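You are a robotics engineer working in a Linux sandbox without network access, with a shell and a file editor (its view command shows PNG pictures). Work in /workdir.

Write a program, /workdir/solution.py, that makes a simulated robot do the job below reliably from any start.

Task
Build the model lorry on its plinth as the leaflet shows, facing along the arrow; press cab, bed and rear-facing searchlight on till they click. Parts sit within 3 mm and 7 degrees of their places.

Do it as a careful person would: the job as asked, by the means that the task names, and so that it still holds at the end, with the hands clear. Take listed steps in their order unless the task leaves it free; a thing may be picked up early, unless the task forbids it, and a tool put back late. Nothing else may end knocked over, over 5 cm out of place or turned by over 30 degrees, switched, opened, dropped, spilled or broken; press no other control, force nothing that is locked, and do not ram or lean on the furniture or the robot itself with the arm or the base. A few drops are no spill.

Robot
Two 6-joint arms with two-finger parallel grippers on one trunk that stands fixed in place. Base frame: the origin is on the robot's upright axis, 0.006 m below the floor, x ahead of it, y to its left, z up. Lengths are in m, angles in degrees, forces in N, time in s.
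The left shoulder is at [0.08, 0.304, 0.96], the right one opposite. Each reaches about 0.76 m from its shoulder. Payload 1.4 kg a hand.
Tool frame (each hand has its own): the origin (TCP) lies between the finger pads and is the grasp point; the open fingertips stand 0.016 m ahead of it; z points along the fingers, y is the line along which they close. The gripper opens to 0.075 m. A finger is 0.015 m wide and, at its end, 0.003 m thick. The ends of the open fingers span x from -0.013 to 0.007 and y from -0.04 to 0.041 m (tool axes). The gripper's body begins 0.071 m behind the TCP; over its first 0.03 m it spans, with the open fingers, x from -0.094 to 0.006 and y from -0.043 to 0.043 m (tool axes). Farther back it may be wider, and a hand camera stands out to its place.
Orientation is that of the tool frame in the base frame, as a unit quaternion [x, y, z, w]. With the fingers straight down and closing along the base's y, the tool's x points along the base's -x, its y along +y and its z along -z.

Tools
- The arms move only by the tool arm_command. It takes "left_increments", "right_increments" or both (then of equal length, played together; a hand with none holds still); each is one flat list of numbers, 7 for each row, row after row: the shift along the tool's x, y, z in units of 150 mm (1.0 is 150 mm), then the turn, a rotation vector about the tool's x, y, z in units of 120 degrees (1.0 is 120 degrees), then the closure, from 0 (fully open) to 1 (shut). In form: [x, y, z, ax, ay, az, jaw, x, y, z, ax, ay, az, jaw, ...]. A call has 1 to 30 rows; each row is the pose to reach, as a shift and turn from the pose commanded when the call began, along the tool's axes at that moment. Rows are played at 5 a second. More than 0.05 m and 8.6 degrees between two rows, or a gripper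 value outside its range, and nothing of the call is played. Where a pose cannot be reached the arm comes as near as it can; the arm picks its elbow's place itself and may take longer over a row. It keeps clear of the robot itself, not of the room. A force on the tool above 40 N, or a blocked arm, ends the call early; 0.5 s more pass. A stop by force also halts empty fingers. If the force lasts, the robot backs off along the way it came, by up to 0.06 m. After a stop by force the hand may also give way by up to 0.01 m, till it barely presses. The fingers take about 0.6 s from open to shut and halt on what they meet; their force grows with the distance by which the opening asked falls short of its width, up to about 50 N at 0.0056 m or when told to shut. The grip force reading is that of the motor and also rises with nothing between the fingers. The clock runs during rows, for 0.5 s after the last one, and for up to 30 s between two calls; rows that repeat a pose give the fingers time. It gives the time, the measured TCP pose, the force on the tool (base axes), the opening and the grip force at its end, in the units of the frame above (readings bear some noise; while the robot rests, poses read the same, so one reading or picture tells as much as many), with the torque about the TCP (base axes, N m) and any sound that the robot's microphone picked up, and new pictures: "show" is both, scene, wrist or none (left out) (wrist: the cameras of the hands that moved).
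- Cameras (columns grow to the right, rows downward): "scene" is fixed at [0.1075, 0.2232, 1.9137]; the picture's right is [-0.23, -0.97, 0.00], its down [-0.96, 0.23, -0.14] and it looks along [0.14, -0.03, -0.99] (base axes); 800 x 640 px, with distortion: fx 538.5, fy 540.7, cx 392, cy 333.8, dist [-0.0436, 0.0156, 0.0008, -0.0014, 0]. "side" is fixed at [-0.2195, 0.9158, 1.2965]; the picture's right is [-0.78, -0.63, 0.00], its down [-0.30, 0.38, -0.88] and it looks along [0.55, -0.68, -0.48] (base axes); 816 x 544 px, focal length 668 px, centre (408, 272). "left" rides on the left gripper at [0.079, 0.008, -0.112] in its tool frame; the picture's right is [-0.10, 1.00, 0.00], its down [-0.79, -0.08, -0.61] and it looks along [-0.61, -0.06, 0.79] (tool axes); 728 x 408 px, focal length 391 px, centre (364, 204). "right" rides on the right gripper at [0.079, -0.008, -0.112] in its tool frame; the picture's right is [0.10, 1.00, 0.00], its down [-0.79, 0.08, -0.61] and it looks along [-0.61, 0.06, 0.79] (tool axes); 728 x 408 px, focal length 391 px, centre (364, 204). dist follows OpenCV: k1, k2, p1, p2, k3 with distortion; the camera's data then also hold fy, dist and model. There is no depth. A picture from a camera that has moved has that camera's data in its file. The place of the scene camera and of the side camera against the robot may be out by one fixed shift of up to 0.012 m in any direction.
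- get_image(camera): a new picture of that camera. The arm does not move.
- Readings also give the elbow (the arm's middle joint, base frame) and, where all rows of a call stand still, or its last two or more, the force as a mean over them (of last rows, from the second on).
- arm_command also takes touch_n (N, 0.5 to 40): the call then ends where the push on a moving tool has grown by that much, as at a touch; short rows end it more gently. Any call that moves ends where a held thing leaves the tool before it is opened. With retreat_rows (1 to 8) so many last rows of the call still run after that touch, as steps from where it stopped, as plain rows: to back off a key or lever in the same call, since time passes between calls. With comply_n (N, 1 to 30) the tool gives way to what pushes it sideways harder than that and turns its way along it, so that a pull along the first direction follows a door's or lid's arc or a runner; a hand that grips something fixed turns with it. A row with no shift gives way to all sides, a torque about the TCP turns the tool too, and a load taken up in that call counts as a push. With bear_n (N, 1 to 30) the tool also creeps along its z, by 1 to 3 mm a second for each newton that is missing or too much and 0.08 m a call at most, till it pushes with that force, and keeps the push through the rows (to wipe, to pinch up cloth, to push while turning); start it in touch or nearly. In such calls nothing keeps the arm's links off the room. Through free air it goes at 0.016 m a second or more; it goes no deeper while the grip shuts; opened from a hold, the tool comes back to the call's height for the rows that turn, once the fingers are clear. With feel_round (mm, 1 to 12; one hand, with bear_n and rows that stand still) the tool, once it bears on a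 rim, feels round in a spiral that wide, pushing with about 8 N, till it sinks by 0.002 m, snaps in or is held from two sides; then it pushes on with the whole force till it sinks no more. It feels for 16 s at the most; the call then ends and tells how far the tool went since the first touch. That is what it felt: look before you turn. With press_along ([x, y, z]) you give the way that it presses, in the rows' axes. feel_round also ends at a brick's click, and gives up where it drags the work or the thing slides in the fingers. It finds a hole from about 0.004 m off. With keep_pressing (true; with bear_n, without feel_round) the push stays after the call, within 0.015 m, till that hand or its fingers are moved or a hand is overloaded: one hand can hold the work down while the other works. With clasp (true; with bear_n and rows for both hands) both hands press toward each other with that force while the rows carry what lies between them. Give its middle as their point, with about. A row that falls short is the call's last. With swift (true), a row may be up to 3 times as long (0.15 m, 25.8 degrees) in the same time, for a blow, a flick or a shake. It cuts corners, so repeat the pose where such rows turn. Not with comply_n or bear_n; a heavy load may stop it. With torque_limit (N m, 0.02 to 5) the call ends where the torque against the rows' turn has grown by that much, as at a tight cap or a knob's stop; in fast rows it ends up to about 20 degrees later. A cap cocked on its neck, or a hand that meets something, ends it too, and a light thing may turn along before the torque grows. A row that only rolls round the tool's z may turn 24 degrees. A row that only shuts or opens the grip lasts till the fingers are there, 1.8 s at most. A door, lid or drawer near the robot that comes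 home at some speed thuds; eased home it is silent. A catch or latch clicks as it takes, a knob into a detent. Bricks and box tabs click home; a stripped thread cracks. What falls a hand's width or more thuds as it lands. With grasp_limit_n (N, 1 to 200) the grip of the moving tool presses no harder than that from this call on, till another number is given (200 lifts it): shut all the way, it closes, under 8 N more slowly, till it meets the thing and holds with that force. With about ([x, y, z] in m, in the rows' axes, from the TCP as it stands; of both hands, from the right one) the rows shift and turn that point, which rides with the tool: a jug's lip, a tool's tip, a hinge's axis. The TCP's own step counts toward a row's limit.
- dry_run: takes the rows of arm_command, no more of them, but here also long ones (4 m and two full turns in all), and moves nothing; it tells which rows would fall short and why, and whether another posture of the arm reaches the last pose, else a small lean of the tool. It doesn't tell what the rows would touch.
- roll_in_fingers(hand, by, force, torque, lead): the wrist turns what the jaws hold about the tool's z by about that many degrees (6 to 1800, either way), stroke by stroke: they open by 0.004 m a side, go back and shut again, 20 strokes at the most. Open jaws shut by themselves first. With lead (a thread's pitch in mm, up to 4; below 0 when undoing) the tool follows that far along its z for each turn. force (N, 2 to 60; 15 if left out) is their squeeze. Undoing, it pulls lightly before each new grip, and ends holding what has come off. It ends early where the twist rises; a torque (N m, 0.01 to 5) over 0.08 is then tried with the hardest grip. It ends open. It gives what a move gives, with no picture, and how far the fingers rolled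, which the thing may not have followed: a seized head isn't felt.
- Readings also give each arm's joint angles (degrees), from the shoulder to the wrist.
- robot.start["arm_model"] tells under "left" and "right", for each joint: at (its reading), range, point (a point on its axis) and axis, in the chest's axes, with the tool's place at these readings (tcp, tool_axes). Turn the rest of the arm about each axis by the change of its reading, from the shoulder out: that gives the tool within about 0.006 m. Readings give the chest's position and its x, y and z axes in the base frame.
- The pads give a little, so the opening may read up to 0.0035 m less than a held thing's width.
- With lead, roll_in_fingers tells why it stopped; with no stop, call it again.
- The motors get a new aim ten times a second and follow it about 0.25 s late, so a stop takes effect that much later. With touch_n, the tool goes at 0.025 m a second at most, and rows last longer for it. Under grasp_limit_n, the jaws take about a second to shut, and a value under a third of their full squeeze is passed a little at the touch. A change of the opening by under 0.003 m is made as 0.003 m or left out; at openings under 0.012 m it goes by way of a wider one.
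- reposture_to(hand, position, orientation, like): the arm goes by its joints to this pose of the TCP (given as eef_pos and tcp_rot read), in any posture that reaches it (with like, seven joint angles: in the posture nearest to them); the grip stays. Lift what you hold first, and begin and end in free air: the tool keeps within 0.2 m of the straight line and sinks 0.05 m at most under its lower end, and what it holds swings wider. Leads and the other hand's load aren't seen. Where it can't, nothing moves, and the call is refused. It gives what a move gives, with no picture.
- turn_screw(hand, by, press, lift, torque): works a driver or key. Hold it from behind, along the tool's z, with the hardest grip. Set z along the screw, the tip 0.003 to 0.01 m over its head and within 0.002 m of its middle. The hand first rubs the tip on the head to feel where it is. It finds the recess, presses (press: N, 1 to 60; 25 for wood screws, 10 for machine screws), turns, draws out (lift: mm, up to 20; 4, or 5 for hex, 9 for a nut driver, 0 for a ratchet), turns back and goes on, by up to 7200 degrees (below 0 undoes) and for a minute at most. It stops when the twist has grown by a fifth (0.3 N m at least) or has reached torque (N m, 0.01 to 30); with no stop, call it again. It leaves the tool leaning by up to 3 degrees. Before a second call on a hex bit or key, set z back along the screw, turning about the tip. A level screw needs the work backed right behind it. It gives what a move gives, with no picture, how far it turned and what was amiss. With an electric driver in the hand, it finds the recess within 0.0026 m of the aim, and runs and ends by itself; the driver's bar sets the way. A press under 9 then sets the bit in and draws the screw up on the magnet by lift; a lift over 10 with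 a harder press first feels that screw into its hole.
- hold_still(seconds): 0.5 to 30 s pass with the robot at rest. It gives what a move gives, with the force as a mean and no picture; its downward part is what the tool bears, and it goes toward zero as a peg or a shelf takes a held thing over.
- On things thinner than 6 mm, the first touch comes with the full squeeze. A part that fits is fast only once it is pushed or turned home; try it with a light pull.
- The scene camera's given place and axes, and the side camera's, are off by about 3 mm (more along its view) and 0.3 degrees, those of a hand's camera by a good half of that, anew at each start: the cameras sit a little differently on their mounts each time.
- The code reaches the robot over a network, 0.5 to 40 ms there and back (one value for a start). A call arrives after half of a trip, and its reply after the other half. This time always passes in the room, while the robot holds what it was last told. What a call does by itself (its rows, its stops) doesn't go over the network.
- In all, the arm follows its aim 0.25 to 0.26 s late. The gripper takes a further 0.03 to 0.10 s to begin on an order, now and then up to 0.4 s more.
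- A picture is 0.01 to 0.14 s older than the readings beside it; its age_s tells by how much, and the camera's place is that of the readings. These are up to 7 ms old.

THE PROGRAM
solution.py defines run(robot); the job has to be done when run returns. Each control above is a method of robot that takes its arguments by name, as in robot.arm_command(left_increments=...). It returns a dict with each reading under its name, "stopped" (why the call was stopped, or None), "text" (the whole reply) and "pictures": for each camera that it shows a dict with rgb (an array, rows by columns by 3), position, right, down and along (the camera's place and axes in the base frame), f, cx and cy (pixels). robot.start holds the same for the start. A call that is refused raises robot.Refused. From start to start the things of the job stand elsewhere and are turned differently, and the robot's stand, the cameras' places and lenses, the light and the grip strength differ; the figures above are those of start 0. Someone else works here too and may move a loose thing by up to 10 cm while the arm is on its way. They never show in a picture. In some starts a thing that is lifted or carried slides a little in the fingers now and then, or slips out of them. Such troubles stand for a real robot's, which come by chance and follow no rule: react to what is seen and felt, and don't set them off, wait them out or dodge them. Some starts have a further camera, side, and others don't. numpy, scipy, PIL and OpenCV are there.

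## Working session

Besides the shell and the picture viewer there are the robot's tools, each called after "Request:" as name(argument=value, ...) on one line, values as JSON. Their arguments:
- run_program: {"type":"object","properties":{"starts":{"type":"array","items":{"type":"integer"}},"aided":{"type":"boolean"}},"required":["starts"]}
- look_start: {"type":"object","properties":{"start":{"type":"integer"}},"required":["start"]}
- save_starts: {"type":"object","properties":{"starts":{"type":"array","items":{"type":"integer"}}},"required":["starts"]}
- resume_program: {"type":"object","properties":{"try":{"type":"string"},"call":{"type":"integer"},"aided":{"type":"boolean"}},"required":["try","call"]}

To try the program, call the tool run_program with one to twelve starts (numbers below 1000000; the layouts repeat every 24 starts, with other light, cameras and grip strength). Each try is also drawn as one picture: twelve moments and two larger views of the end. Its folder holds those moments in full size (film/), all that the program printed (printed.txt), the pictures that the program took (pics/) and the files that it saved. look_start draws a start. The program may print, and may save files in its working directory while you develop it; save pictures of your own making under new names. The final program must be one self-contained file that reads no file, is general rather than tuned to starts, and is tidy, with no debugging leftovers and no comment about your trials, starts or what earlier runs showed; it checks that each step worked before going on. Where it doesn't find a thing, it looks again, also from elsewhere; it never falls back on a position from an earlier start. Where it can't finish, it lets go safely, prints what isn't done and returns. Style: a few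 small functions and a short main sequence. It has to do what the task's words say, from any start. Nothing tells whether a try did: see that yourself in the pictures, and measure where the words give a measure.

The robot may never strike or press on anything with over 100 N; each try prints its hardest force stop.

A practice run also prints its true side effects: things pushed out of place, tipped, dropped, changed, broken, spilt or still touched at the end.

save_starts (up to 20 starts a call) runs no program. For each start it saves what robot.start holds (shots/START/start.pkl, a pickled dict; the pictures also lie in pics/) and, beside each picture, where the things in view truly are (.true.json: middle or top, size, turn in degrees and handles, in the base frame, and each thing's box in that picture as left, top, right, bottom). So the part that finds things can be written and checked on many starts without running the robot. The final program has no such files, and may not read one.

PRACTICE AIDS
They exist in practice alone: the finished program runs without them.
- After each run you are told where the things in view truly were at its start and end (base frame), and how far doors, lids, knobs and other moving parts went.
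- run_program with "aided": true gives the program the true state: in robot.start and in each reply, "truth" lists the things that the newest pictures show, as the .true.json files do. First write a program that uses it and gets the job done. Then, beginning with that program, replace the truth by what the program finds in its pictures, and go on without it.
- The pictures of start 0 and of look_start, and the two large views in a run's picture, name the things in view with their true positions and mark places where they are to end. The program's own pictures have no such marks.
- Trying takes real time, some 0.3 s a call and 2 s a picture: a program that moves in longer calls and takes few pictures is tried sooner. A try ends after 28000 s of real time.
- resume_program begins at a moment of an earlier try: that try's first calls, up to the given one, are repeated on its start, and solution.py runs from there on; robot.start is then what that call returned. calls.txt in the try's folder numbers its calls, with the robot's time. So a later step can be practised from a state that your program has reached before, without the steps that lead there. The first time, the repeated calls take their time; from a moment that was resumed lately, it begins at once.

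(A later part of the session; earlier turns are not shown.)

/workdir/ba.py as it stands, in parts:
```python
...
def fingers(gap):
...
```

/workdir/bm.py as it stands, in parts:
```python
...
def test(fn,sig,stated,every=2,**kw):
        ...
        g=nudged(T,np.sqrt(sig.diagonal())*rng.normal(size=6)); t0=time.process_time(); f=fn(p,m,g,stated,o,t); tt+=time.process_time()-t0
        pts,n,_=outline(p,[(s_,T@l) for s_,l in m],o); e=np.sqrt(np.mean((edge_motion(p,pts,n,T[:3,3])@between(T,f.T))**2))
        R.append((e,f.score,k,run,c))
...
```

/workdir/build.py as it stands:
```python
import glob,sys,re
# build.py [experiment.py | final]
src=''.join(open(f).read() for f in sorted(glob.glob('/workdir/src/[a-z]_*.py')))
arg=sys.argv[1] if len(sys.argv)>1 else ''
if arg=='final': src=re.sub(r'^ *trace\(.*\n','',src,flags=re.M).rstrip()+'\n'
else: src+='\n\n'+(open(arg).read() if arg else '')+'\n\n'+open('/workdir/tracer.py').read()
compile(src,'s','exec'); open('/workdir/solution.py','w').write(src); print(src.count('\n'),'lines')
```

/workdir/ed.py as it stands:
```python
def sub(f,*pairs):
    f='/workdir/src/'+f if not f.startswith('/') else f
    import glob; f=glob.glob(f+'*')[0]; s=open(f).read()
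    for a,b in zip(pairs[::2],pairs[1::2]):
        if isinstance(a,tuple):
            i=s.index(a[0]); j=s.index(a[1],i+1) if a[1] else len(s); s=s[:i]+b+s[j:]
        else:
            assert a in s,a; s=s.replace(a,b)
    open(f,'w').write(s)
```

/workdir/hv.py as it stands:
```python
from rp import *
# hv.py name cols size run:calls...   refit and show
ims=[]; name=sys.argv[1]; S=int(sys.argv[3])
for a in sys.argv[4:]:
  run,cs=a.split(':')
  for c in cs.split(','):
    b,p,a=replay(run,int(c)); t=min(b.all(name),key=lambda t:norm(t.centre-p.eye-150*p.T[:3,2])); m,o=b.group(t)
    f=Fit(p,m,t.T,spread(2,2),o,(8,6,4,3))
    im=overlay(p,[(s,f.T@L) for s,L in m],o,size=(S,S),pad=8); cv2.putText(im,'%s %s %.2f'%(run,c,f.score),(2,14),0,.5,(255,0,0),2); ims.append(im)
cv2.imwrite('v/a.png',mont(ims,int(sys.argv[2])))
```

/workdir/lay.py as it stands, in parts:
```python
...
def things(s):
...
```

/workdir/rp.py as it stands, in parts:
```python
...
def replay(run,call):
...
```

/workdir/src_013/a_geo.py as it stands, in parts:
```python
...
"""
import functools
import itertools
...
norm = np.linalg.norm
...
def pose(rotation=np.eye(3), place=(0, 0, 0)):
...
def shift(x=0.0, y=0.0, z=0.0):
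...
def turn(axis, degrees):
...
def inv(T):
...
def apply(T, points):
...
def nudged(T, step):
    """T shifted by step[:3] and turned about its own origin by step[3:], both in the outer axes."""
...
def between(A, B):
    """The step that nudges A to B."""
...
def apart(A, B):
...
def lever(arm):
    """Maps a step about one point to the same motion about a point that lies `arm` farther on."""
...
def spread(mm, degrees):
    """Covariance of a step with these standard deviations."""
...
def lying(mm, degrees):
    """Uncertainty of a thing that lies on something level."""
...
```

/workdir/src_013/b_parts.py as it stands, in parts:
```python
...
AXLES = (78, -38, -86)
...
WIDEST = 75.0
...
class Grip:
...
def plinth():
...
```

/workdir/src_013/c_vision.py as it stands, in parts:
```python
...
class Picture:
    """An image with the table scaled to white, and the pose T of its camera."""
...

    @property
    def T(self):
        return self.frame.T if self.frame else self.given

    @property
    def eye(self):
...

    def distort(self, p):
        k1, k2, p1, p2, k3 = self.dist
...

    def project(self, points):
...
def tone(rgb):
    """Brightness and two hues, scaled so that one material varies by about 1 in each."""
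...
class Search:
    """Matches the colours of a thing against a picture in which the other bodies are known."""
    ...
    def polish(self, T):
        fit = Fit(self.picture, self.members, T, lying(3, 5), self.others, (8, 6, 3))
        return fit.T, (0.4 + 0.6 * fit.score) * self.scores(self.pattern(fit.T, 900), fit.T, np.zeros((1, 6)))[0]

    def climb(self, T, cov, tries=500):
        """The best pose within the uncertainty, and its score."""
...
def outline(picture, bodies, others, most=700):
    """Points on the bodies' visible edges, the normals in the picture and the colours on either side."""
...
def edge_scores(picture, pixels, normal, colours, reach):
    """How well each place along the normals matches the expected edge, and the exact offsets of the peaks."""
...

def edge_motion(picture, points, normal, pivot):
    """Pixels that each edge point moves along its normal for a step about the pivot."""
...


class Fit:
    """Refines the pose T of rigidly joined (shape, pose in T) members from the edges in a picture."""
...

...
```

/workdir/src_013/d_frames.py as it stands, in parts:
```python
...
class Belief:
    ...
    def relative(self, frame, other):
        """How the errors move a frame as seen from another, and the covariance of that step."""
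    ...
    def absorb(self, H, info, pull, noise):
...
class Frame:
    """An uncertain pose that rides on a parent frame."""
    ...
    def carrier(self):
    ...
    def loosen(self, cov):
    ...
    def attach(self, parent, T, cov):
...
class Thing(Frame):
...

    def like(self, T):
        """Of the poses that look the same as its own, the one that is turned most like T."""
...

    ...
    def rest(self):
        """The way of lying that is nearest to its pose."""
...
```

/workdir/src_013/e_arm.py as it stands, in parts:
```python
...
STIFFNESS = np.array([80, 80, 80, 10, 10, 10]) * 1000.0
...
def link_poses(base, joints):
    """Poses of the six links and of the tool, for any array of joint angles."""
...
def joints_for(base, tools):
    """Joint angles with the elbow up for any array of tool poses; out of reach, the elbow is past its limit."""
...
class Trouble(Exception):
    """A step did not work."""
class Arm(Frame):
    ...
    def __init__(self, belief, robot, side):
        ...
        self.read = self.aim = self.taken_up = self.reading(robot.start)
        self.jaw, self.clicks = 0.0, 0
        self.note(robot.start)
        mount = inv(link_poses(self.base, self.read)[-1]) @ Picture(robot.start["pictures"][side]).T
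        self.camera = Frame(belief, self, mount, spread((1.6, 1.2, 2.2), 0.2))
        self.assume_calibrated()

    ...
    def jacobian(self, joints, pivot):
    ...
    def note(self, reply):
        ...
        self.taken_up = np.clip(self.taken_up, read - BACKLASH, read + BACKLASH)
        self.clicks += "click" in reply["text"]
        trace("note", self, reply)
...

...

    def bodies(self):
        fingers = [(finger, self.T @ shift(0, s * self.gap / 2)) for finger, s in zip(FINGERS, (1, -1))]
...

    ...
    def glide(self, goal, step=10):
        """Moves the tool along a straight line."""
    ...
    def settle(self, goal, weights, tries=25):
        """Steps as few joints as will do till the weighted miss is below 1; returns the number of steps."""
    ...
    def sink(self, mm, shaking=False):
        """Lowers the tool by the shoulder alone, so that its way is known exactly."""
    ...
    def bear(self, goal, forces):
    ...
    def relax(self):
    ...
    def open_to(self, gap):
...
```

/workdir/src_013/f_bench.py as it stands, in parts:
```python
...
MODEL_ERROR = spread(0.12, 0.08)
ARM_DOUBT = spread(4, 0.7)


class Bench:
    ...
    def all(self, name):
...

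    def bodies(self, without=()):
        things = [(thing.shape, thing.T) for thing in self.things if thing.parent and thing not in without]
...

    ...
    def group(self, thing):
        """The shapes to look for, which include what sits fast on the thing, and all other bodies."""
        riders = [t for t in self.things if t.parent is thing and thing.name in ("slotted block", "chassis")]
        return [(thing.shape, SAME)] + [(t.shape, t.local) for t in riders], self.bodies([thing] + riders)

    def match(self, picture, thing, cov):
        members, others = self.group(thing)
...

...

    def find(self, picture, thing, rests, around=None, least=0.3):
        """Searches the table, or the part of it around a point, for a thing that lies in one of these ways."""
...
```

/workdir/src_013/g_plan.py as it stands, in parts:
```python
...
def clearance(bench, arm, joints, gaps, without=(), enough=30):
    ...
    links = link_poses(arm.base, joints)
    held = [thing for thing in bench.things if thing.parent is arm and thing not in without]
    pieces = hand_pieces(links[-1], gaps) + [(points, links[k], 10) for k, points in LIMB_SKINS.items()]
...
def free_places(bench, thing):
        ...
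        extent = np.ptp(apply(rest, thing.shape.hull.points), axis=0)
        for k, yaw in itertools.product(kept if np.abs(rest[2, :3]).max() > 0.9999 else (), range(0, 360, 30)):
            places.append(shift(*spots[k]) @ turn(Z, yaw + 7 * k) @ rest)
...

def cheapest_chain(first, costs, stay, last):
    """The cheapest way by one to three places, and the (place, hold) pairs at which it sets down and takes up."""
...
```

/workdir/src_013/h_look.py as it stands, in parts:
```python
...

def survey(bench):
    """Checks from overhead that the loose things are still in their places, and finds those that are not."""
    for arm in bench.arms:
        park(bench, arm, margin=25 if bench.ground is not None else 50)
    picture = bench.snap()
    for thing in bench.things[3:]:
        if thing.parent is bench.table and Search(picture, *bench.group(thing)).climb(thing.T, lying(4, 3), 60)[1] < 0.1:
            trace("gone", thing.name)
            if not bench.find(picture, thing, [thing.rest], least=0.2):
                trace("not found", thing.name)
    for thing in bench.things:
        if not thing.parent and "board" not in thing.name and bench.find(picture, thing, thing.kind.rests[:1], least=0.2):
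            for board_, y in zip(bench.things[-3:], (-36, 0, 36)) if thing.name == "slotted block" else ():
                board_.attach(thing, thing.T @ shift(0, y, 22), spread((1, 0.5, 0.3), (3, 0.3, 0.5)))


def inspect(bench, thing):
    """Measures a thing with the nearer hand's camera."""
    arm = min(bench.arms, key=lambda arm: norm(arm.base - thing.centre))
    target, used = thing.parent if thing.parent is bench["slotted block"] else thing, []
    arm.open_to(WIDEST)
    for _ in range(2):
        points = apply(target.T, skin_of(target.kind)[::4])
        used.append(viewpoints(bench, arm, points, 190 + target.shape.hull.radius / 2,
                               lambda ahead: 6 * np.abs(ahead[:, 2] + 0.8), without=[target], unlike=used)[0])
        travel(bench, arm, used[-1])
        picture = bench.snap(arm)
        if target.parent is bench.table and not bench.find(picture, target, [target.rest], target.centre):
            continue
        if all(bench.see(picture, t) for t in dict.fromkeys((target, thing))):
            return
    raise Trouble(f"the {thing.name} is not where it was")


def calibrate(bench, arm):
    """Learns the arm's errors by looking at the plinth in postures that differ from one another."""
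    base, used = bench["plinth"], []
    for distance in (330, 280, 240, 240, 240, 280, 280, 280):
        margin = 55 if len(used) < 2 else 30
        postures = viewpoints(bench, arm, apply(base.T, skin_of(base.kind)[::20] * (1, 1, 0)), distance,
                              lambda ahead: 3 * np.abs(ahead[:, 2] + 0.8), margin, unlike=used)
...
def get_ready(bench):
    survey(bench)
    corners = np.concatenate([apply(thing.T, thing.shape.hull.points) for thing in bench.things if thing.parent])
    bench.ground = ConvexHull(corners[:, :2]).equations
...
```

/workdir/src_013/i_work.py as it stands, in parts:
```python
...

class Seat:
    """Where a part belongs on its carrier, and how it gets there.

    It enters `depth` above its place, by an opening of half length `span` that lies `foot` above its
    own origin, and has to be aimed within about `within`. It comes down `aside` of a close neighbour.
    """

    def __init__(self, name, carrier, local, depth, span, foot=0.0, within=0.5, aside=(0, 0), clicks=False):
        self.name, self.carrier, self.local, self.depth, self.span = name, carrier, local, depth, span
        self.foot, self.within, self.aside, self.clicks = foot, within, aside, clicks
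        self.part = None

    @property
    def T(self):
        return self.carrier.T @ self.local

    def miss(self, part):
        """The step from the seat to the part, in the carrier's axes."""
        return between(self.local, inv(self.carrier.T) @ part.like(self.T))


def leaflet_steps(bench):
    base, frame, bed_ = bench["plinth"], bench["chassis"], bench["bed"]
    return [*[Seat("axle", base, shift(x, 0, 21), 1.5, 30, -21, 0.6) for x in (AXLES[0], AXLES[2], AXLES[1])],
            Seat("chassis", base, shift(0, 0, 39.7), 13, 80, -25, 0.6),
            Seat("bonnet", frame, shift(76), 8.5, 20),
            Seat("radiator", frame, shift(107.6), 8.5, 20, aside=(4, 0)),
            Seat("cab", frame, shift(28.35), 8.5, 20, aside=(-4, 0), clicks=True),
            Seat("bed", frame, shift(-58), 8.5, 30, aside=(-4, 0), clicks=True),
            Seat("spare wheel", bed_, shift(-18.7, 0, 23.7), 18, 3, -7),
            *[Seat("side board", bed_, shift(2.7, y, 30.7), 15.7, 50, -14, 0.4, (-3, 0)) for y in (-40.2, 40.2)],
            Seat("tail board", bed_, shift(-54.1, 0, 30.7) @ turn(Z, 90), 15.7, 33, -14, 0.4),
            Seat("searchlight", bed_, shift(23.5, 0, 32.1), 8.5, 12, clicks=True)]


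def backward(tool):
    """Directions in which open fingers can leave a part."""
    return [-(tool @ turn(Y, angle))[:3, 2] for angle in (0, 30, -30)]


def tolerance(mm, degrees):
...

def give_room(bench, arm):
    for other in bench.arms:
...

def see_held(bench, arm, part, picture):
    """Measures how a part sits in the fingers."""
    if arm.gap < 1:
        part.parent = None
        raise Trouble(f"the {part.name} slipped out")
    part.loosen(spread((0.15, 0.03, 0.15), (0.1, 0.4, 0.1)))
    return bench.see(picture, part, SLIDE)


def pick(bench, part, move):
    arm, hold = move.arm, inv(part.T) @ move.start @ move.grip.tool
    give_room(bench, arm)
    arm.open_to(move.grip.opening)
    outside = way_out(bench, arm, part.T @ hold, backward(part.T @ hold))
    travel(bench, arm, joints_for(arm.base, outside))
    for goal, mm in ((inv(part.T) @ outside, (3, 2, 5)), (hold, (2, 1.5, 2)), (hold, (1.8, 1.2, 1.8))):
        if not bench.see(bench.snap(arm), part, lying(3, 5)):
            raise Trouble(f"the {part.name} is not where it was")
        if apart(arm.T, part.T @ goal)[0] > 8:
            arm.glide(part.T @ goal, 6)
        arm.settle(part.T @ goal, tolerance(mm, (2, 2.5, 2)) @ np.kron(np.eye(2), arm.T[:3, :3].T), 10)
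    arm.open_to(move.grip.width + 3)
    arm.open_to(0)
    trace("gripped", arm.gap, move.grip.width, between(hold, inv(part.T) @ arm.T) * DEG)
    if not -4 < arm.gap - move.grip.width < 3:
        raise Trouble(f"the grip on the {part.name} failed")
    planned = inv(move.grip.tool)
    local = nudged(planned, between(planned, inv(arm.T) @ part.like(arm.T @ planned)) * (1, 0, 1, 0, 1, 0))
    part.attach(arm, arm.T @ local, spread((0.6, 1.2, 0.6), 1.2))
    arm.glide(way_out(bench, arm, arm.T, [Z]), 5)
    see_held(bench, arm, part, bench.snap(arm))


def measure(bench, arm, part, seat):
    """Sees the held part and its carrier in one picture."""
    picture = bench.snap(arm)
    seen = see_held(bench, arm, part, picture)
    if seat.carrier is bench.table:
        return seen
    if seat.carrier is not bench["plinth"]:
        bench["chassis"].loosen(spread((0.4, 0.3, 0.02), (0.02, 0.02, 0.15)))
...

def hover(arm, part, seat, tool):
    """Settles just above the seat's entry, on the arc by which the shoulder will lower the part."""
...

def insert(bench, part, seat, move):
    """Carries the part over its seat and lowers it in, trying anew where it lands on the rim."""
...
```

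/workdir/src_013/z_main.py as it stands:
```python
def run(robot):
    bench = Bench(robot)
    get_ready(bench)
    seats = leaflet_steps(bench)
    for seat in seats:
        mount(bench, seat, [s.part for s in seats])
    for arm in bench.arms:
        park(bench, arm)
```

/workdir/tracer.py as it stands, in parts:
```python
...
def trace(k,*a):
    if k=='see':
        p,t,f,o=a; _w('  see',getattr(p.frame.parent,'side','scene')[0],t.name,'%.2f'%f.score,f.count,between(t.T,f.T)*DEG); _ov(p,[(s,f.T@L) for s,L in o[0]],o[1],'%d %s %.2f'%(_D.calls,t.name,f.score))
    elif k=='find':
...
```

```bash
cd /workdir && python3 - <<'E'
from ed import sub
sub('c_',("class Fit:",None),'''class Edges:
    """The edges of rigidly joined (shape, pose in T) members that a camera sees, and how a step of T moves them."""

    def __init__(self, picture, members, T, others, most=700):
        self.points, self.normal, self.colours = outline(picture, [(s, T @ local) for s, local in members], list(others), most)
        self.pixels = picture.project(self.points)
        slide = np.stack([((picture.project(self.points + 0.1 * axis) - self.pixels) * self.normal).sum(1) * 10 for axis in (X, Y, Z)], 1)
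        self.motion = np.c_[slide, np.cross(self.points - T[:3, 3], slide)]
        self.worth = np.clip((norm(tone(self.colours[0]) - tone(self.colours[1]), axis=1) - 0.7) / 2, 0.1, 1)


class Fit:
    """Refines the pose T of members from their edges in a picture; the score is the share of them that it finds."""
    TRIALS = np.random.default_rng(1).normal(size=(1500, 6)) * np.linspace(0, 1.6, 1500)[:, None] ** 0.5

    def __init__(self, picture, members, guess, cov, others):
        self.T, self.cov, self.score, self.count = guess, cov, 0.0, 0
        self.info, self.prior = np.zeros((6, 6)), np.linalg.inv(cov)
        for _ in range(4):
            edges = Edges(picture, members, self.T, others)
            J, strayed = edges.motion, between(guess, self.T)
            if len(J) < 12:
                self.score = 0.0
                return
            reach = int(np.clip(4 * np.sqrt(np.percentile(((J @ cov) * J).sum(1), 90)) + 2, 3, 45))
            score, offset = edge_scores(picture, edges.pixels, edges.normal, edges.colours, reach)
            some = slice(None, None, len(J) // 250 + 1)
            step = self.explore(J[some], score[some], edges.worth[some], strayed) if reach > 4 else np.zeros(6)
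            step = self.descend(J, score, offset, edges.worth, step, strayed)
            if np.mean((J @ step) ** 2) < 0.64:
                break

    def explore(self, J, score, worth, strayed):
        """The best of many trial steps, each drawn toward the edges near it."""
        reach, rows, prior = score.shape[1] // 2 + 8, np.arange(len(J)), 0.001 * self.prior
        score = np.pad(np.minimum(2 * score, 1), ((0, 0), (8, 8))).astype(np.float32)
        places, squares = np.arange(-reach, reach + 1, dtype=np.float32), (J[:, :, None] * J[:, None]).reshape(-1, 36)

        def index(steps):
            return rows, np.clip(np.rint(steps @ J.T).astype(int) + reach, 0, 2 * reach)

        def ranked(steps):
            return steps[np.argsort((((steps + strayed) @ prior) * (steps + strayed)).sum(1) - votes[index(steps)].sum(1))]

        best, settled = np.zeros(6), 0
        for widest in (max(reach / 5 - 1.5, 1.5), 1.5):
            steps = best + self.TRIALS @ np.linalg.cholesky(np.linalg.inv(self.prior + settled)).T
            for width in np.geomspace(widest, 1, 4):
                kernel, spring = np.exp(-0.5 * ((places - places[:, None]) / width) ** 2), 2 * width ** 2 * prior
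                votes = score @ kernel + 1e-6
                votes, target = np.minimum(votes, 1) * worth[:, None] / worth.sum(), (score * places) @ kernel / votes
                steps = ranked(steps)[:40]
                for at in (index(steps) for _ in range(2)):
                    pull = (votes[at] * target[at]) @ J - spring @ strayed
                    steps = np.linalg.solve((votes[at] @ squares).reshape(-1, 6, 6) + spring, pull[..., None])[..., 0]
            best = ranked(np.r_[steps, [best]])[0]
            settled = 2 * (votes[index(best)] @ squares).reshape(6, 6)
        return best

    def descend(self, J, score, offset, worth, step, strayed):
        rows = np.arange(len(J))
        for width in np.geomspace(1.6, 0.8, 6):
            miss = offset - (J @ step)[:, None]
            vote = score / (1 + (miss / width) ** 2) ** 2
            best = vote.argmax(1)
            weight = vote[rows, best] * min(1, 300 / len(J))
            self.info = (J.T * weight) @ J
            self.cov = np.linalg.inv(self.info + self.prior)
            step = self.cov @ ((J.T * weight) @ offset[rows, best] - self.prior @ strayed)
        self.T, self.count = nudged(self.T, step), worth.sum()
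        self.score = np.average(np.minimum(3 * (score / (1 + (miss / 1.2) ** 4)).max(1), 1), weights=worth)
        return step


''',("def edge_motion","class Edges"),"",
"lying(3, 5), self.others, (8, 6, 3))","lying(2, 4), self.others)")
sub('e_','self.clicks += "click" in reply["text"]','self.clicks += any(sound in reply["text"].partition("heard")[2] for sound in ("snap", "click"))')
sub('f_',("    def match(","    def find("),'''    def see(self, picture, thing, doubt, blame=None, least=0.42):
        """Measures a thing near where it is expected, or as far off as the doubt in it (or in `blame`) allows.

        Returns whether it is there, or None where too little of it would show.
        """
        (members, others), blame = self.group(thing), blame or thing
        H, cov = self.belief.relative(thing, picture.frame)
        fit = Fit(picture, members, thing.T, cov + 4 * MODEL_ERROR, others)
        step = between(thing.T, fit.T)
        surprised = step @ fit.prior @ step > 18
        if fit.count >= 60 and (surprised or fit.score < 0.75):
            axes = np.kron(np.eye(2), blame.carrier[:3, :3])
            other = Fit(picture, members, thing.T, cov + axes @ doubt @ axes.T, others)
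            if other.score > max(fit.score + (-0.02 if surprised else 0.04 + 10 / fit.count), least + 15 / fit.count):
                fit, cov = other, cov + axes @ doubt @ axes.T
                blame.loosen(doubt)
                trace("doubted")
        trace("see", picture, thing, fit, (members, others))
        if fit.count >= 30 and fit.score >= least:
            ray = 0.004 * np.r_[thing.centre - picture.eye, 0, 0, 0]
            noise = MODEL_ERROR + np.outer(ray, ray) + 0.003 * np.diag(cov.diagonal())
            self.belief.absorb(H, fit.info, np.linalg.solve(fit.cov, between(thing.T, fit.T)), noise)
            return True
        return False if fit.count >= 60 else None

''')
E
sed -i 's/^exec(open(.newfit.py.).read())/P={}/; s/Fit2(/Fit(/; s/pts,n,_=outline(p,\[(s_,T@l) for s_,l in m\],o); e=np.sqrt(np.mean((edge_motion(p,pts,n,T\[:3,3\])@/e=np.sqrt(np.mean((Edges(p,m,T,o).motion@/' bm.py; sed -i 's/,o,(8,6,4,3))/,o)/' hv.py; python3 bm.py "S=spread(3,1.2);test(new,S,S/4)"; cat t4.py; ls t*.py; head -30 t2.py
```

```text
new {} ok 0.93 bad 0.03 t 0.053 okscore [0.46 0.59 0.72 0.8 ] badscore [0.65 0.75 0.87] [('13_1', 201, 0, np.float64(3.0), np.float64(0.87)), ('13_1', 433, 6, np.float64(2.0), np.float64(0.57)), ('13_1', 443, 6, np.float64(2.9), np.float64(0.59)), ('13_2', 188, 0, np.float64(3.1), np.float64(0.71))]
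import dev
from dev import *
from lay import things
class R: pass
G=[]
dev.trace=lambda k,*a:G.append(a)
NM={'axle':'wheel axle','chassis':'lorry chassis','bed':'lorry bed','cab':'lorry cab','bonnet':'lorry bonnet','radiator':'model radiator'}
PL={5:(490,-90,78),13:(489,64,94),14:(437,245,85),22:(545,-45,85)}
def world(s):
    r=R(); r.start=pickle.load(open(f'shots/{s}/start.pkl','rb')); b=Bench(r); p=Picture(r.start['pictures']['scene'],b.overhead); TT=things(s)
    bl=b['slotted block']
    for t,y in zip(b.things[-3:],(-36,0,36)): t.attach(bl,shift(0,y,22),lying(1,1))
    for t in b.things[:-3]:
        tr=[x for x in TT if x['name']==NM.get(t.name,t.name)]; z=b.table.T[2,3]
        if t.name=='plinth' and s in PL: t.attach(b.table,shift(*PL[s][:2],z)@turn(Z,PL[s][2])@t.kind.rests[0],lying(1,1))
        elif t.name in('plinth','leaflet','slotted block') or not tr: b.find(p,t,t.kind.rests[:1],least=.2)
        else: x=tr[0]; TT.remove(x); t.attach(b.table,shift(x['centre'][0]*1000,x['centre'][1]*1000,z)@turn(Z,x['yaw']+180)@t.kind.rests[0],lying(1,1))
    b.ground=ConvexHull(np.concatenate([apply(t.T,t.shape.hull.points) for t in b.things if t.parent])[:,:2]).equations
    return b
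if __name__=='__main__':
  for s in map(int,sys.argv[1:]):
    b=world(s); P=b['plinth'].T; C=P@shift(0,0,39.7); B=C@shift(-58); out=[]; t0=time.time()
    seq=[(t,P@shift(x,0,21)) for t,x in zip(b.all('axle'),AXLES[::-1])]+[(b['chassis'],C),(b['bonnet'],C@shift(76)),(b['radiator'],C@shift(107.6)),(b['cab'],C@shift(28.35)),(b['bed'],B),(b['spare wheel'],B@shift(-18.7,0,23.7))]
    seq+=[(t,B@shift(2.7,y,30.7)) for t,y in zip(b.all('side board'),(-40.2,40.2))]+[(b['tail board'],B@shift(-54.1,0,30.7)@turn(Z,90)),(b['searchlight'],B@shift(23.5,0,32.1))]
    for t,g in seq:
        if t.parent:
          try:
            m=plan(b,t,g); _,c,ch=G[-1]; lean=lambda T:np.degrees(np.arccos(-T[2,2].clip(-1,1))); h=ch[-1][0]
            out.append('%s %s%d/%d'%(t.name[:3],''.join(x[0][0].side[0] for x in ch[:1]+ch[1::2]),c,lean((m.end if m.final else grip_costs(b,t,g@t.kind.twins,[h])[1][0])@h[1].tool)+.5))
          except Trouble as e:
            H=list(itertools.product(b.arms,grips_of(t.kind))); out.append(t.name[:3]+' FAIL%.0f,%.0f'%tuple(grip_costs(b,t,T@t.kind.twins,H)[0].min() for T in (t.T,g)))
        t.attach(b['plinth'],g,lying(1,1))
    print(s,'%ds'%(time.time()-t0),' '.join(out),flush=True)
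t1.py
t2.py
t3.py
t4.py
t5.py
t6.py
t7.py
tracer.py
import dev
from dev import *
from lay import things
G=[]
dev.trace=lambda k,*a:G.append(a) if k=='guess' else 0
class R: pass
NM={'axle':'wheel axle','chassis':'lorry chassis','bed':'lorry bed','cab':'lorry cab','bonnet':'lorry bonnet','radiator':'model radiator'}
ims=[]
for s in map(int,sys.argv[2:]):
    r=R(); r.start=pickle.load(open(f'shots/{s}/start.pkl','rb')); b=Bench(r); p=Picture(r.start['pictures']['scene'],b.overhead); TT=things(s); out=[]; t0=time.time()
    bl=b['slotted block']
    for t,y in zip(b.things[-3:],(-36,0,36)): t.attach(bl,shift(0,y,22),lying(1,1))
    for t in b.things[:-3]:
        G.clear(); ok=b.find(p,t,t.kind.rests[:1],least=.2); sc=sorted([(g[2],g[1].score,i) for i,g in enumerate(G)])[::-1]
        far=[c[0] for c in sc if norm((G[c[2]][1].T-G[sc[0][2]][1].T)[:3,3])>70]+[0]
        tr=[x for x in TT if x['name']==NM.get(t.name,t.name)]; e=''
        if ok and tr:
            x=min(tr,key=lambda x:norm(np.array(x['centre'])*1000-t.centre)); yaw=np.degrees(np.arctan2(-t.T[0,1],t.T[1,1]))
            m={'axle':180,'bonnet':180,'spare wheel':1}.get(t.name,360); o={'slotted block':0,'leaflet':90}.get(t.name,180)
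            e='/%d/%d'%(norm((np.array(x['centre'])*1000-t.centre)[:2]),(yaw-x['yaw']-o+m/2)%m-m/2)
        out.append('%s %d,%d,%d%s'%(t.name[:3],sc[0][0]*100,sc[0][1]*100,far[0]*100,e))
    P=b['plinth'].T; print(s,'%ds'%(time.time()-t0),P[:2,3].round(),round(np.degrees(np.arctan2(P[1,0],P[0,0]))),' '.join(out),flush=True)
    ims.append(overlay(p,[(t.shape,t.T) for t in b.things if t.parent and t.T[2,3]>500],flip=False,size=(800,640)))
cv2.imwrite(sys.argv[1],mont(ims,2))
```

```bash
cd /workdir && python3 - <<'E'
from ed import sub
sub('a_','import functools','import contextlib\nimport copy\nimport functools')
sub('c_','''                for at in (index(steps) for _ in range(2)):
''','''                for _ in range(2):
                    at = index(steps)
''','''    def distort(self, p):''','''    def taken_from(self, T):
        """The same camera at another pose."""
        other = copy.copy(self)
        other.given, other.frame = T, None
        return other

    def distort(self, p):''')
sub('e_','''        mount = inv(link_poses(self.base, self.read)[-1]) @ Picture(robot.start["pictures"][side]).T
        self.camera = Frame(belief, self, mount, spread((1.6, 1.2, 2.2), 0.2))
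''','''        self.lens = Picture(robot.start["pictures"][side])
        self.camera = Frame(belief, self, inv(link_poses(self.base, self.read)[-1]) @ self.lens.T, spread((1.6, 1.2, 2.2), 0.2))
''','''    def bodies(self):''','''    @contextlib.contextmanager
    def imagined_at(self, tool):
        links, self.links = self.links, link_poses(self.base, joints_for(self.base, tool))
        try:
            yield
        finally:
            self.links = links

    def bodies(self):''',
'self.jaw, self.clicks = 0.0, 0','self.jaw, self.opening, self.clicks = 0.0, WIDEST, 0')
sub('d_','''    def like(self, T):''','''    @property
    def corners(self):
        return apply(self.T, self.shape.hull.points)

    def like(self, T):''')
sub('f_','''    def bodies(self, without=()):''','''    def other(self, arm):
        return self.arms[arm is self.arms[0]]

    def on(self, frame):
        return [thing for thing in self.things if thing.parent is frame]

    def on_table(self, thing):
        return thing.parent is self.table and thing.corners[:, 2].min() < self.table.T[2, 3] + 6

    def bodies(self, without=()):''',
'''riders = [t for t in self.things if t.parent is thing and thing.name in ("slotted block", "chassis")]''',
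'''riders = self.on(thing) if thing.name in ("slotted block", "chassis") else []''',
'ARM_DOUBT = spread(4, 0.7)','ARM_DOUBT = spread(4, 0.7)\nPLACE_DOUBT = spread((4, 4, 2), (2, 2, 5))')
sub('g_','held = [thing for thing in bench.things if thing.parent is arm and thing not in without]','held = [thing for thing in bench.on(arm) if thing not in without]',
'''        for k, yaw in itertools.product(kept if np.abs(rest[2, :3]).max() > 0.9999 else (), range(0, 360, 30)):''',
'''        steady = rest is thing.kind.rests[0] or np.abs(rest[2, :3]).max() > 0.9999
        for k, yaw in itertools.product(kept if steady else (), range(0, 360, 30)):''')
sub('h_',("def survey","def calibrate"),'''def survey(bench):
    """Checks from overhead that the loose things are still in their places, and finds those that are not."""
    for arm in bench.arms:
        park(bench, arm, margin=25 if bench.ground is not None else 50)
    picture = bench.snap()
    for thing in bench.things[3:]:
        if bench.on_table(thing) and Search(picture, *bench.group(thing)).climb(thing.T, lying(4, 3), 60)[1] < 0.1:
            trace("gone", thing.name)
            bench.find(picture, thing, [thing.rest], least=0.2) or bench.find(picture, thing, thing.kind.rests, least=0.2)
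    for thing in bench.things[0 if bench.ground is None else 3:]:
        rests = thing.kind.rests[:1] if bench.ground is None else thing.kind.rests
        if not thing.parent and bench.find(picture, thing, rests, least=0.2):
            for board_, y in zip(bench.things[-3:], (-36, 0, 36)) if thing.name == "slotted block" else ():
                board_.attach(thing, thing.T @ shift(0, y, 22), spread((1, 0.5, 0.3), (3, 0.3, 0.5)))


def inspect(bench, thing):
    """Measures a thing with the nearer hand's camera, and returns that arm."""
    if not thing.parent:
        raise Trouble(f"the {thing.name} is not to be found")
    arm = min(bench.arms, key=lambda arm: norm(arm.base - thing.centre))
    target, used = thing.parent if thing.parent is bench["slotted block"] else thing, []
    arm.open_to(WIDEST)
    for _ in range(2):
        points = apply(target.T, skin_of(target.kind)[::4])
        used.append(viewpoints(bench, arm, points, 190 + target.shape.hull.radius / 2,
                               lambda ahead: 6 * np.abs(ahead[:, 2] + 0.8), without=[target], unlike=used)[0])
        travel(bench, arm, used[-1])
        picture = bench.snap(arm)
        if bench.on_table(target) and not any(bench.find(picture, target, rests, target.centre) for rests in ([target.rest], target.kind.rests)):
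            continue
        if all(bench.see(picture, t, PLACE_DOUBT) for t in dict.fromkeys((target, thing))):
            return arm
    raise Trouble(f"the {thing.name} is not where it was")


def blur(bench, picture, things, pivot):
    """How uncertain a picture would leave the poses of things against one another, as a step about the pivot."""
    cov = 0
    for thing in things:
        members, others = bench.group(thing)
        edges = Edges(picture, members, thing.T, others, 250)
        J = edges.motion @ lever(thing.T[:3, 3] - pivot)
        cov += np.linalg.inv((J.T * edges.worth ** 2) @ J + np.linalg.inv(spread(1.5, 0.5)))
    return cov


def post_watcher(bench, arm, tool, things, pivot):
    """Brings the other hand's camera to where it adds most to the arm's own view from a tool pose; returns who looks."""
    other = bench.other(arm)
    with arm.imagined_at(tool):
        own = arm.lens.taken_from(arm.camera.T)
        known, ray = np.linalg.inv(blur(bench, own, things, pivot)), (pivot - own.eye) / norm(pivot - own.eye)
        postures = viewpoints(bench, other, apply(things[0].T, skin_of(things[0].kind)[::3]), 175 + things[0].shape.hull.radius / 2,
                              lambda ahead: 4 * np.abs(ahead[:, 2] + 0.55) + 3 * np.abs(ahead @ ray), 35, things[:1])[:14]
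        views = [other.lens.taken_from(T @ other.camera.local) for T in link_poses(other.base, postures)[-1]]
        left = [np.linalg.inv(known + np.linalg.inv(blur(bench, view, things, pivot))).diagonal() @ (1, 1, 0.3, 0, 0, 900) * (1 + 0.05 * rank)
                for rank, view in enumerate(views)]
    for posture in postures[np.argsort(left)]:
        if clearance(bench, other, posture[None], WIDEST)[0] > 25:
            other.open_to(WIDEST)
            travel(bench, other, posture, 25)
            return [arm, other]
    return [arm]


''',
'np.concatenate([apply(thing.T, thing.shape.hull.points) for thing','np.concatenate([thing.corners for thing')
sub('i_',("class Seat:","def backward"),'''class Seat:
    """Where a part belongs on its carrier, and how it gets there.

    It enters `depth` above its place, by an opening of half length `span` that lies `foot` above its
    own origin, and has to be aimed within about `within`. It comes down `aside` of a close neighbour.
    One that has to click may be pressed on at `button`.
    """

    def __init__(self, name, carrier, local, depth, span, foot=0.0, within=0.5, aside=(0, 0), button=None):
        self.name, self.carrier, self.local, self.depth, self.span = name, carrier, local, depth, span
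        self.foot, self.within, self.aside, self.button = foot, within, aside, button
        self.part, self.clicked = None, False

    @property
    def T(self):
        return self.carrier.T @ self.local

    @property
    def filled(self):
        return bool(self.part) and self.part.parent is self.carrier

    @property
    def done(self):
        return self.filled and (self.clicked or not self.button)

    def miss(self, part):
        """The step from the seat to the part, in the carrier's axes."""
        return between(self.local, inv(self.carrier.T) @ part.like(self.T))

    def holds(self, part, mm, degrees):
        miss = self.miss(part)
        return norm(miss[:3] - (0, 0, bool(self.button and not self.clicked))) < mm and np.degrees(norm(miss[3:])) < degrees


def leaflet_steps(bench):
    base, frame, bed_ = bench["plinth"], bench["chassis"], bench["bed"]
    return [*[Seat("axle", base, shift(x, 0, 21), 1.5, 30, -21, 0.6) for x in (AXLES[0], AXLES[2], AXLES[1])],
            Seat("chassis", base, shift(0, 0, 39.7), 13, 80, -25, 0.6),
            Seat("bonnet", frame, shift(76), 8.5, 20),
            Seat("radiator", frame, shift(107.6), 8.5, 20, aside=(4, 0)),
            Seat("cab", frame, shift(28.35), 8.5, 20, aside=(-4, 0), button=(0, 0, 66)),
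            Seat("bed", frame, shift(-58), 8.5, 30, aside=(-4, 0), button=(-2, 0, 16.7)),
            Seat("spare wheel", bed_, shift(-18.7, 0, 23.7), 18, 3, -7),
            *[Seat("side board", bed_, shift(2.7, y, 30.7), 15.7, 50, -14, 0.4, (-3, 0)) for y in (-40.2, 40.2)],
            Seat("tail board", bed_, shift(-54.1, 0, 30.7) @ turn(Z, 90), 15.7, 33, -14, 0.4),
            Seat("searchlight", bed_, shift(23.5, 0, 32.1), 8.5, 12, button=(0, 0, 59))]


''',("def give_room","def hover"),'''def see_held(bench, arm, part, picture):
    """Measures how a part sits in the fingers."""
    if arm.gap < 1:
        raise Trouble(f"the {part.name} slipped out")
    part.loosen(spread((0.15, 0.03, 0.15), (0.1, 0.4, 0.1)))
    return bench.see(picture, part, SLIDE)


def pick(bench, part, move):
    """Brings the open fingers round a part, watching it on the way, and lifts it."""
    arm, hold = move.arm, inv(part.T) @ move.start @ move.grip.tool
    park(bench, bench.other(arm))
    arm.opening = move.grip.opening
    arm.open_to(arm.opening)
    outside = way_out(bench, arm, part.T @ hold, backward(part.T @ hold))
    travel(bench, arm, joints_for(arm.base, outside))
    for goal, mm in ((inv(part.T) @ outside, (3, 2, 5)), (hold, (2, 1.5, 2)), (hold, (1.8, 1.2, 1.8))):
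        picture = bench.snap(arm)
        if part.parent is bench["slotted block"]:
            bench.see(picture, part.parent, PLACE_DOUBT)
        if bench.see(picture, part, PLACE_DOUBT, least=0.35) is False:
            raise Trouble(f"the {part.name} is not where it was")
        if apart(arm.T, part.T @ goal)[0] > 8:
            arm.glide(part.T @ goal, 6)
        arm.settle(part.T @ goal, tolerance(mm, (2, 2.5, 2)) @ np.kron(np.eye(2), arm.T[:3, :3].T), 10)
    arm.open_to(move.grip.width + 3)
    arm.open_to(0)
    trace("gripped", arm.gap, move.grip.width, between(hold, inv(part.T) @ arm.T) * DEG)
    if not -4 < arm.gap - move.grip.width < 3:
        raise Trouble(f"the grip on the {part.name} failed")
    planned = inv(move.grip.tool)
    local = nudged(planned, between(planned, inv(arm.T) @ part.like(arm.T @ planned)) * (1, 0, 1, 0, 1, 0))
    part.attach(arm, arm.T @ local, spread((0.6, 1.2, 0.6), 1.2))
    arm.glide(way_out(bench, arm, arm.T, [Z]), 5)
    see_held(bench, arm, part, bench.snap(arm))


def see_carrier(bench, arm, seat, picture):
    """Measures what a part is to sit on; the lorry has a little play on its plinth."""
    if seat.carrier is bench.table:
        return None
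    if seat.carrier in (bench["chassis"], bench["bed"]):
        bench["chassis"].loosen(spread((0.3, 0.25, 0.02), (0.02, 0.02, 0.12)))
    return bench.see(picture, seat.carrier, ARM_DOUBT, arm)


def measure(bench, eyes, part, seat):
    """Sees the held part and its carrier together, with the camera of its own hand and of the one that watches."""
    for arm in eyes:
        picture = bench.snap(arm)
        if arm is part.parent:
            see_held(bench, arm, part, picture)
        see_carrier(bench, arm, seat, picture)
        if arm is not part.parent:
            bench.see(picture, part, SLIDE + ARM_DOUBT / 4)


''',("def insert",None),'''def lower(arm, part, seat, tool):
    """Lowers the hovering part, shakes it where it catches, and pushes it lightly once it has entered."""
    trace("hover", seat.miss(part) * DEG)
    arm.sink(seat.miss(part)[2] - seat.depth + 3)
    trace("sunk", seat.miss(part) * DEG)
    if seat.miss(part)[2] > max(seat.depth - 3, 1):
        arm.sink(6, shaking=seat.depth > 0)
        trace("shaken", seat.miss(part) * DEG)
    for force in (5, 7):
        if 1.5 < seat.miss(part)[2] < seat.depth - 2:
            arm.bear(tool, push(force, 1.5))
            trace("bore", seat.miss(part) * DEG)


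def insert(bench, arm, part, seat, end):
    """Carries the part over its seat and lowers it in, anew where it lands on the rim; returns the arms that look on."""
    end = min(part.kind.twins, key=lambda twin: apart(seat.T @ twin, end)[1])
    random, eyes = np.random.default_rng(arm.clicks), [arm]

    def tool(x=0.0, y=0.0, z=0.0):
        return shift(*seat.carrier.T[:3, :3] @ (x, y, z)) @ seat.T @ end @ inv(part.local)

    travel(bench, arm, joints_for(arm.base, way_out(bench, arm, tool(*seat.aside, seat.depth), [Z])))
    if seat.depth:
        eyes = post_watcher(bench, arm, tool(z=seat.depth + 4), [part, seat.carrier], apply(seat.T, (seat.depth + seat.foot) * Z))
    measure(bench, eyes, part, seat)
    for attempt in range(7):
        arm.glide(tool(*np.multiply(seat.aside, attempt == 0) / 2, seat.depth + 6), 5)
        off = random.normal(size=2) * min(0.25 * attempt, 0.9)
        for _ in range(4):
            measure(bench, eyes, part, seat)
            if not hover(arm, part, seat, tool(*off)):
                break
        lower(arm, part, seat, tool())
        measure(bench, eyes, part, seat)
        trace("LOWERED", part.name, attempt, seat.miss(part) * DEG)
        if seat.holds(part, 2.5, 6) if seat.depth else seat.miss(part)[2] < 3:
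            return eyes
    raise Trouble(f"the {part.name} does not go in")


def press(arm, most):
    """Pushes down harder and harder, as far as the wrist can, till a click is heard."""
    before, start = arm.clicks, arm.T
    most = min(most, 0.27 / np.abs(arm.jacobian(arm.joints, arm.T[:3, 3])[2] / STIFFNESS).max())
    for low, high in itertools.pairwise(np.linspace(4, most, 7)):
        arm.bear(shift(0, 0, -0.5) @ arm.T, np.linspace(low, high, 4)[:, None] * -Z)
        trace("pressed", high, between(start, arm.T) * DEG, _D.last[arm.side + "_wrist_force"])
        if arm.clicks > before or apart(start, arm.T)[0] > 9:
            break
    return arm.clicks > before


def press_with_fingertips(bench, seat):
    """Presses on a part that sits in its seat but has not clicked."""
    arm, touch = plan_touch(bench, seat.T @ shift(*seat.button))
    touch = inv(seat.T) @ touch
    park(bench, bench.other(arm))
    arm.opening = 0
    arm.open_to(0)
    travel(bench, arm, joints_for(arm.base, way_out(bench, arm, seat.T @ touch, [Z])))
    for height in (None, 4, 4):
        picture = bench.snap(arm)
        see_carrier(bench, arm, seat, picture)
        bench.see(picture, seat.part, ARM_DOUBT, arm)
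        goal = shift(0, 0, height or (arm.T - seat.T @ touch)[2, 3]) @ seat.T @ touch
        if apart(arm.T, goal)[0] > 8:
            arm.glide(goal, 5)
        arm.settle(goal, tolerance((1.2, 1.2, 2.5), 4), 12)
    arm.bear(seat.T @ touch, push(4))
    seat.clicked = press(arm, 36)
    withdraw(bench, arm)


def withdraw(bench, arm):
    """Opens the fingers as far as they were before the grip and takes the hand clear."""
    arm.relax()
    arm.open_to(min(arm.gap + 4, arm.opening))
    arm.open_to(arm.opening)
    arm.glide(way_out(bench, arm, arm.T, backward(arm.T) + [Z]), 5)


def let_go(bench, arm, part):
    arm.relax()
    part.attach(bench.table, part.T, spread(1, 2))
    withdraw(bench, arm)


def check(bench, eyes, seat):
    """Looks whether the part sits in its seat, and if so makes it one with its carrier."""
    part, seen = seat.part, []
    for arm in eyes:
        picture = bench.snap(arm)
        seen.append([see_carrier(bench, arm, seat, picture), bench.see(picture, part, PLACE_DOUBT + spread((0, 0, 5), 3))])
    trace("PLACED", part.name, seen, seat.miss(part) * DEG)
    if any(map(all, seen)) and seat.holds(part, 2.7, 6.5):
        snug = seat.carrier is bench["chassis"] or seat.button
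        part.attach(seat.carrier, seat.T if snug else part.T, spread(0.2, 0.3))


def set_aside(bench, arm, part):
    """Puts a held part down: a board in its slot, anything else on bare table."""
    hold = arm, Grip(inv(part.local), arm.gap, 0)
    arm.glide(way_out(bench, arm, arm.T, [Z]), 5)
    park(bench, bench.other(arm))
    if part in bench.things[-3:]:
        seats = [Seat(part.name, bench["slotted block"], shift(0, 36 * (bench.things[-3:].index(part) - 1), 22), 9.3, 30, -14)]
    else:
        seats = [table_seat(bench, part, T) for T in free_places(bench, part)[0]]
    places = np.array([seat.T for seat in seats]).reshape(-1, 1, 4, 4) @ part.kind.twins
    (cost,), (end,) = grip_costs(bench, part, places.reshape(-1, 4, 4), [hold])
    if not np.isfinite(cost):
        raise Trouble(f"no place to put the {part.name} down")
    insert(bench, arm, part, min(seats, key=lambda seat: min(sum(apart(seat.T @ twin, end)) for twin in part.kind.twins)), end)
    let_go(bench, arm, part)


def table_seat(bench, part, T):
    return Seat(part.name, bench.table, inv(bench.table.T) @ T, 0, 40, within=4)


def free_hands(bench):
    """After a mishap, empties the hands and takes them clear of things."""
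    for arm in bench.arms:
        for part in bench.on(arm):
            if arm.gap < 1:
                part.attach(bench.table, part.T, PLACE_DOUBT)
                part.local, part.parent = part.T, None
            else:
                set_aside(bench, arm, part)
        if clearance(bench, arm, arm.joints[None], arm.gap)[0] < 10:
            withdraw(bench, arm)


def bring(bench, seat):
    """Moves the part into its seat, or to where it can be gripped better."""
    part, move = seat.part, plan(bench, seat.part, seat.T)
    pick(bench, part, move)
    clicks = move.arm.clicks
    eyes = insert(bench, move.arm, part, seat if move.final else table_seat(bench, part, move.end), move.end)
    if move.final and seat.button:
        seat.clicked = move.arm.clicks > clicks or press(move.arm, 30)
    let_go(bench, move.arm, part)
    if move.final:
        check(bench, eyes, seat)
        park(bench, bench.other(move.arm))


def advance(bench, seat):
    """Does whatever comes next for a seat, going by where its part is seen."""
    if not seat.filled:
        survey(bench)
        arm = inspect(bench, seat.part)
        if seat.holds(seat.part, 12, 20):
            check(bench, [arm], seat)
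    if not seat.filled:
        bring(bench, seat)
    if seat.filled and not seat.done:
        press_with_fingertips(bench, seat)


def mount(bench, seat, taken):
    """Keeps at a seat, through mishaps, till its part is on; returns whether it is."""
    loose = [thing for thing in bench.all(seat.name) if thing not in taken]
    seat.part = seat.part or min(loose, key=lambda thing: norm(thing.centre - seat.T[:3, 3]))
    for _ in range(7):
        try:
            free_hands(bench)
            advance(bench, seat)
        except Trouble as trouble:
            trace("TROUBLE", trouble)
            print(f"{seat.name}: {trouble}")
        if seat.done:
            return True
    return False


''')
sub('g_','''def cheapest_chain''','''def plan_touch(bench, spot):
    """The arm and the tool pose in which shut fingertips best press down on the origin of the spot."""
    tip, choices = np.array(list(itertools.product((-7, 5), (-3, 3), [16]))), []
    for lean, yaw in itertools.product(range(-40, 41, 10), range(0, 360, 30)):
        tool = turn(X, lean) @ turn(Y, 180) @ turn(Z, yaw)
        ends = apply(tool, tip)
        choices.append((spot @ shift(*-ends[ends[:, 2] < ends[:, 2].min() + 0.5].mean(0)) @ tool, 2 * abs(np.sin(np.radians(yaw)))))
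    tools, costs = np.array([tool for tool, _ in choices]), []
    for arm in bench.arms:
        room = clearance(bench, arm, joints_for(arm.base, shift(0, 0, 6) @ tools), 0, bench.arms, 6)
        costs.append(grip_strain(arm, tools) + [cost for _, cost in choices] + np.where(room > 1.5, 30 / np.maximum(room, 1), np.inf))
    side, best = np.unravel_index(np.argmin(costs), np.shape(costs))
    if not np.isfinite(costs[side][best]):
        raise Trouble("no hand reaches the place to press")
    return bench.arms[side], tools[best]


def cheapest_chain''')
open('src/z_main.py','w').write('''def run(robot):
    bench = Bench(robot)
    get_ready(bench)
    seats = leaflet_steps(bench)
    for seat in seats:
        if not mount(bench, seat, [s.part for s in seats]):
            break
    free_hands(bench)
    for arm in bench.arms:
        park(bench, arm)
    print("Not done:", ", ".join(seat.name for seat in seats if not seat.done) or "nothing")
''')
E
sed -i "s/f.score,f.count,/f.score,int(f.count),/" tracer.py; python3 build.py; python3 -V
cat > t8.py <<'E'
from rp import *
for run,c,name in (('13_2',455,'bed'),('13_1',422,'cab'),('13_2',637,'spare wheel'),('13_0',351,'cab')):
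    b,p,a=replay(run,c); part=b[name]; seat=[s for s in leaflet_steps(b) if s.name==name][0]
    dev.travel=lambda b,o,q,m: print('  go',np.degrees(q).round(), apply(inv(seat.T),(link_poses(o.base,q)[-1]@o.camera.local)[:3,3]).round(),len(route(b,o,q,m)))
    t=time.process_time(); tool=shift(0,0,12)@part.like(seat.T)@inv(part.T)@a.T; tool=shift(0,0,12)@seat.T@inv(part.like(seat.T))@a.T
    print(name,len(post_watcher(b,a,tool,[part,seat.carrier],seat.T[:3,3])),time.process_time()-t,apply(inv(seat.T),a.camera.T[:3,3]).round())
    if seat.button:
        part.attach(seat.carrier,seat.T,spread(1,1)); arm,T=plan_touch(b,seat.T@shift(*seat.button)); print(arm.side,(inv(seat.T)@T)[:3].round(1).tolist())
E
python3 t8.py
```

```text
1848 lines
Python 3.13.15Traceback (most recent call last):
  File "/workdir/t8.py", line 6, in <module>
    print(name,len(post_watcher(b,a,tool,[part,seat.carrier],seat.T[:3,3])),time.process_time()-t,apply(inv(seat.T),a.camera.T[:3,3]).round())
                   ~~~~~~~~~~~~^^^^^^^^^^^^^^^^^^^^^^^^^^^^^^^^^^^^^^^^^^^
  File "/workdir/src/h_look.py", line 74, in post_watcher
    other.open_to(WIDEST)
    ~~~~~~~~~~~~~^^^^^^^^
  File "/workdir/src/e_arm.py", line 265, in open_to
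    self.play([self.aim] * 2)
    ~~~~~~~~~^^^^^^^^^^^^^^^^
  File "/workdir/src/e_arm.py", line 195, in play
    reply = self.robot.arm_command(**{f"{self.side}_increments": np.ravel(steps).tolist()})
            ^^^^^^^^^^^^^^^^^^^^^^
AttributeError: 'R' object has no attribute 'arm_command'
```

```bash
cd /workdir && sed -i '2i Arm.open_to=lambda s,g:0' t8.py && python3 t8.py
```

```text
  go [  6.  53.  77.  65.  77. -50.] [295.  55. 236.] 46
bed 2 0.291787942 [ 83.   7. 191.]
right [[0.5, 0.9, 0.0, -1.9], [0.8, -0.5, -0.3, -0.0], [-0.3, 0.2, -0.9, 33.7]]
  go [ 11.  12. 148.  -7.  76. -93.] [251. 122. 242.] 44
cab 2 0.2120928019999999 [-80.  -7. 166.]
right [[-1.0, -0.0, 0.0, -1.0], [0.0, 0.9, -0.3, 2.7], [-0.0, -0.3, -0.9, 82.1]]
  go [  -5.   49.   78.   40.   69. -104.] [223. -18. 231.] 50
spare wheel 2 0.10603992100000004 [ 59.  10. 180.]
  go [ 28.  24. 105.  67.  48. -70.] [111.   0. 284.] 36
cab 2 0.5346201359999998 [-149.   -2.   46.]
left [[1.0, -0.0, -0.0, 1.0], [0.0, -1.0, -0.0, 0.0], [0.0, -0.0, -1.0, 82.0]]
```

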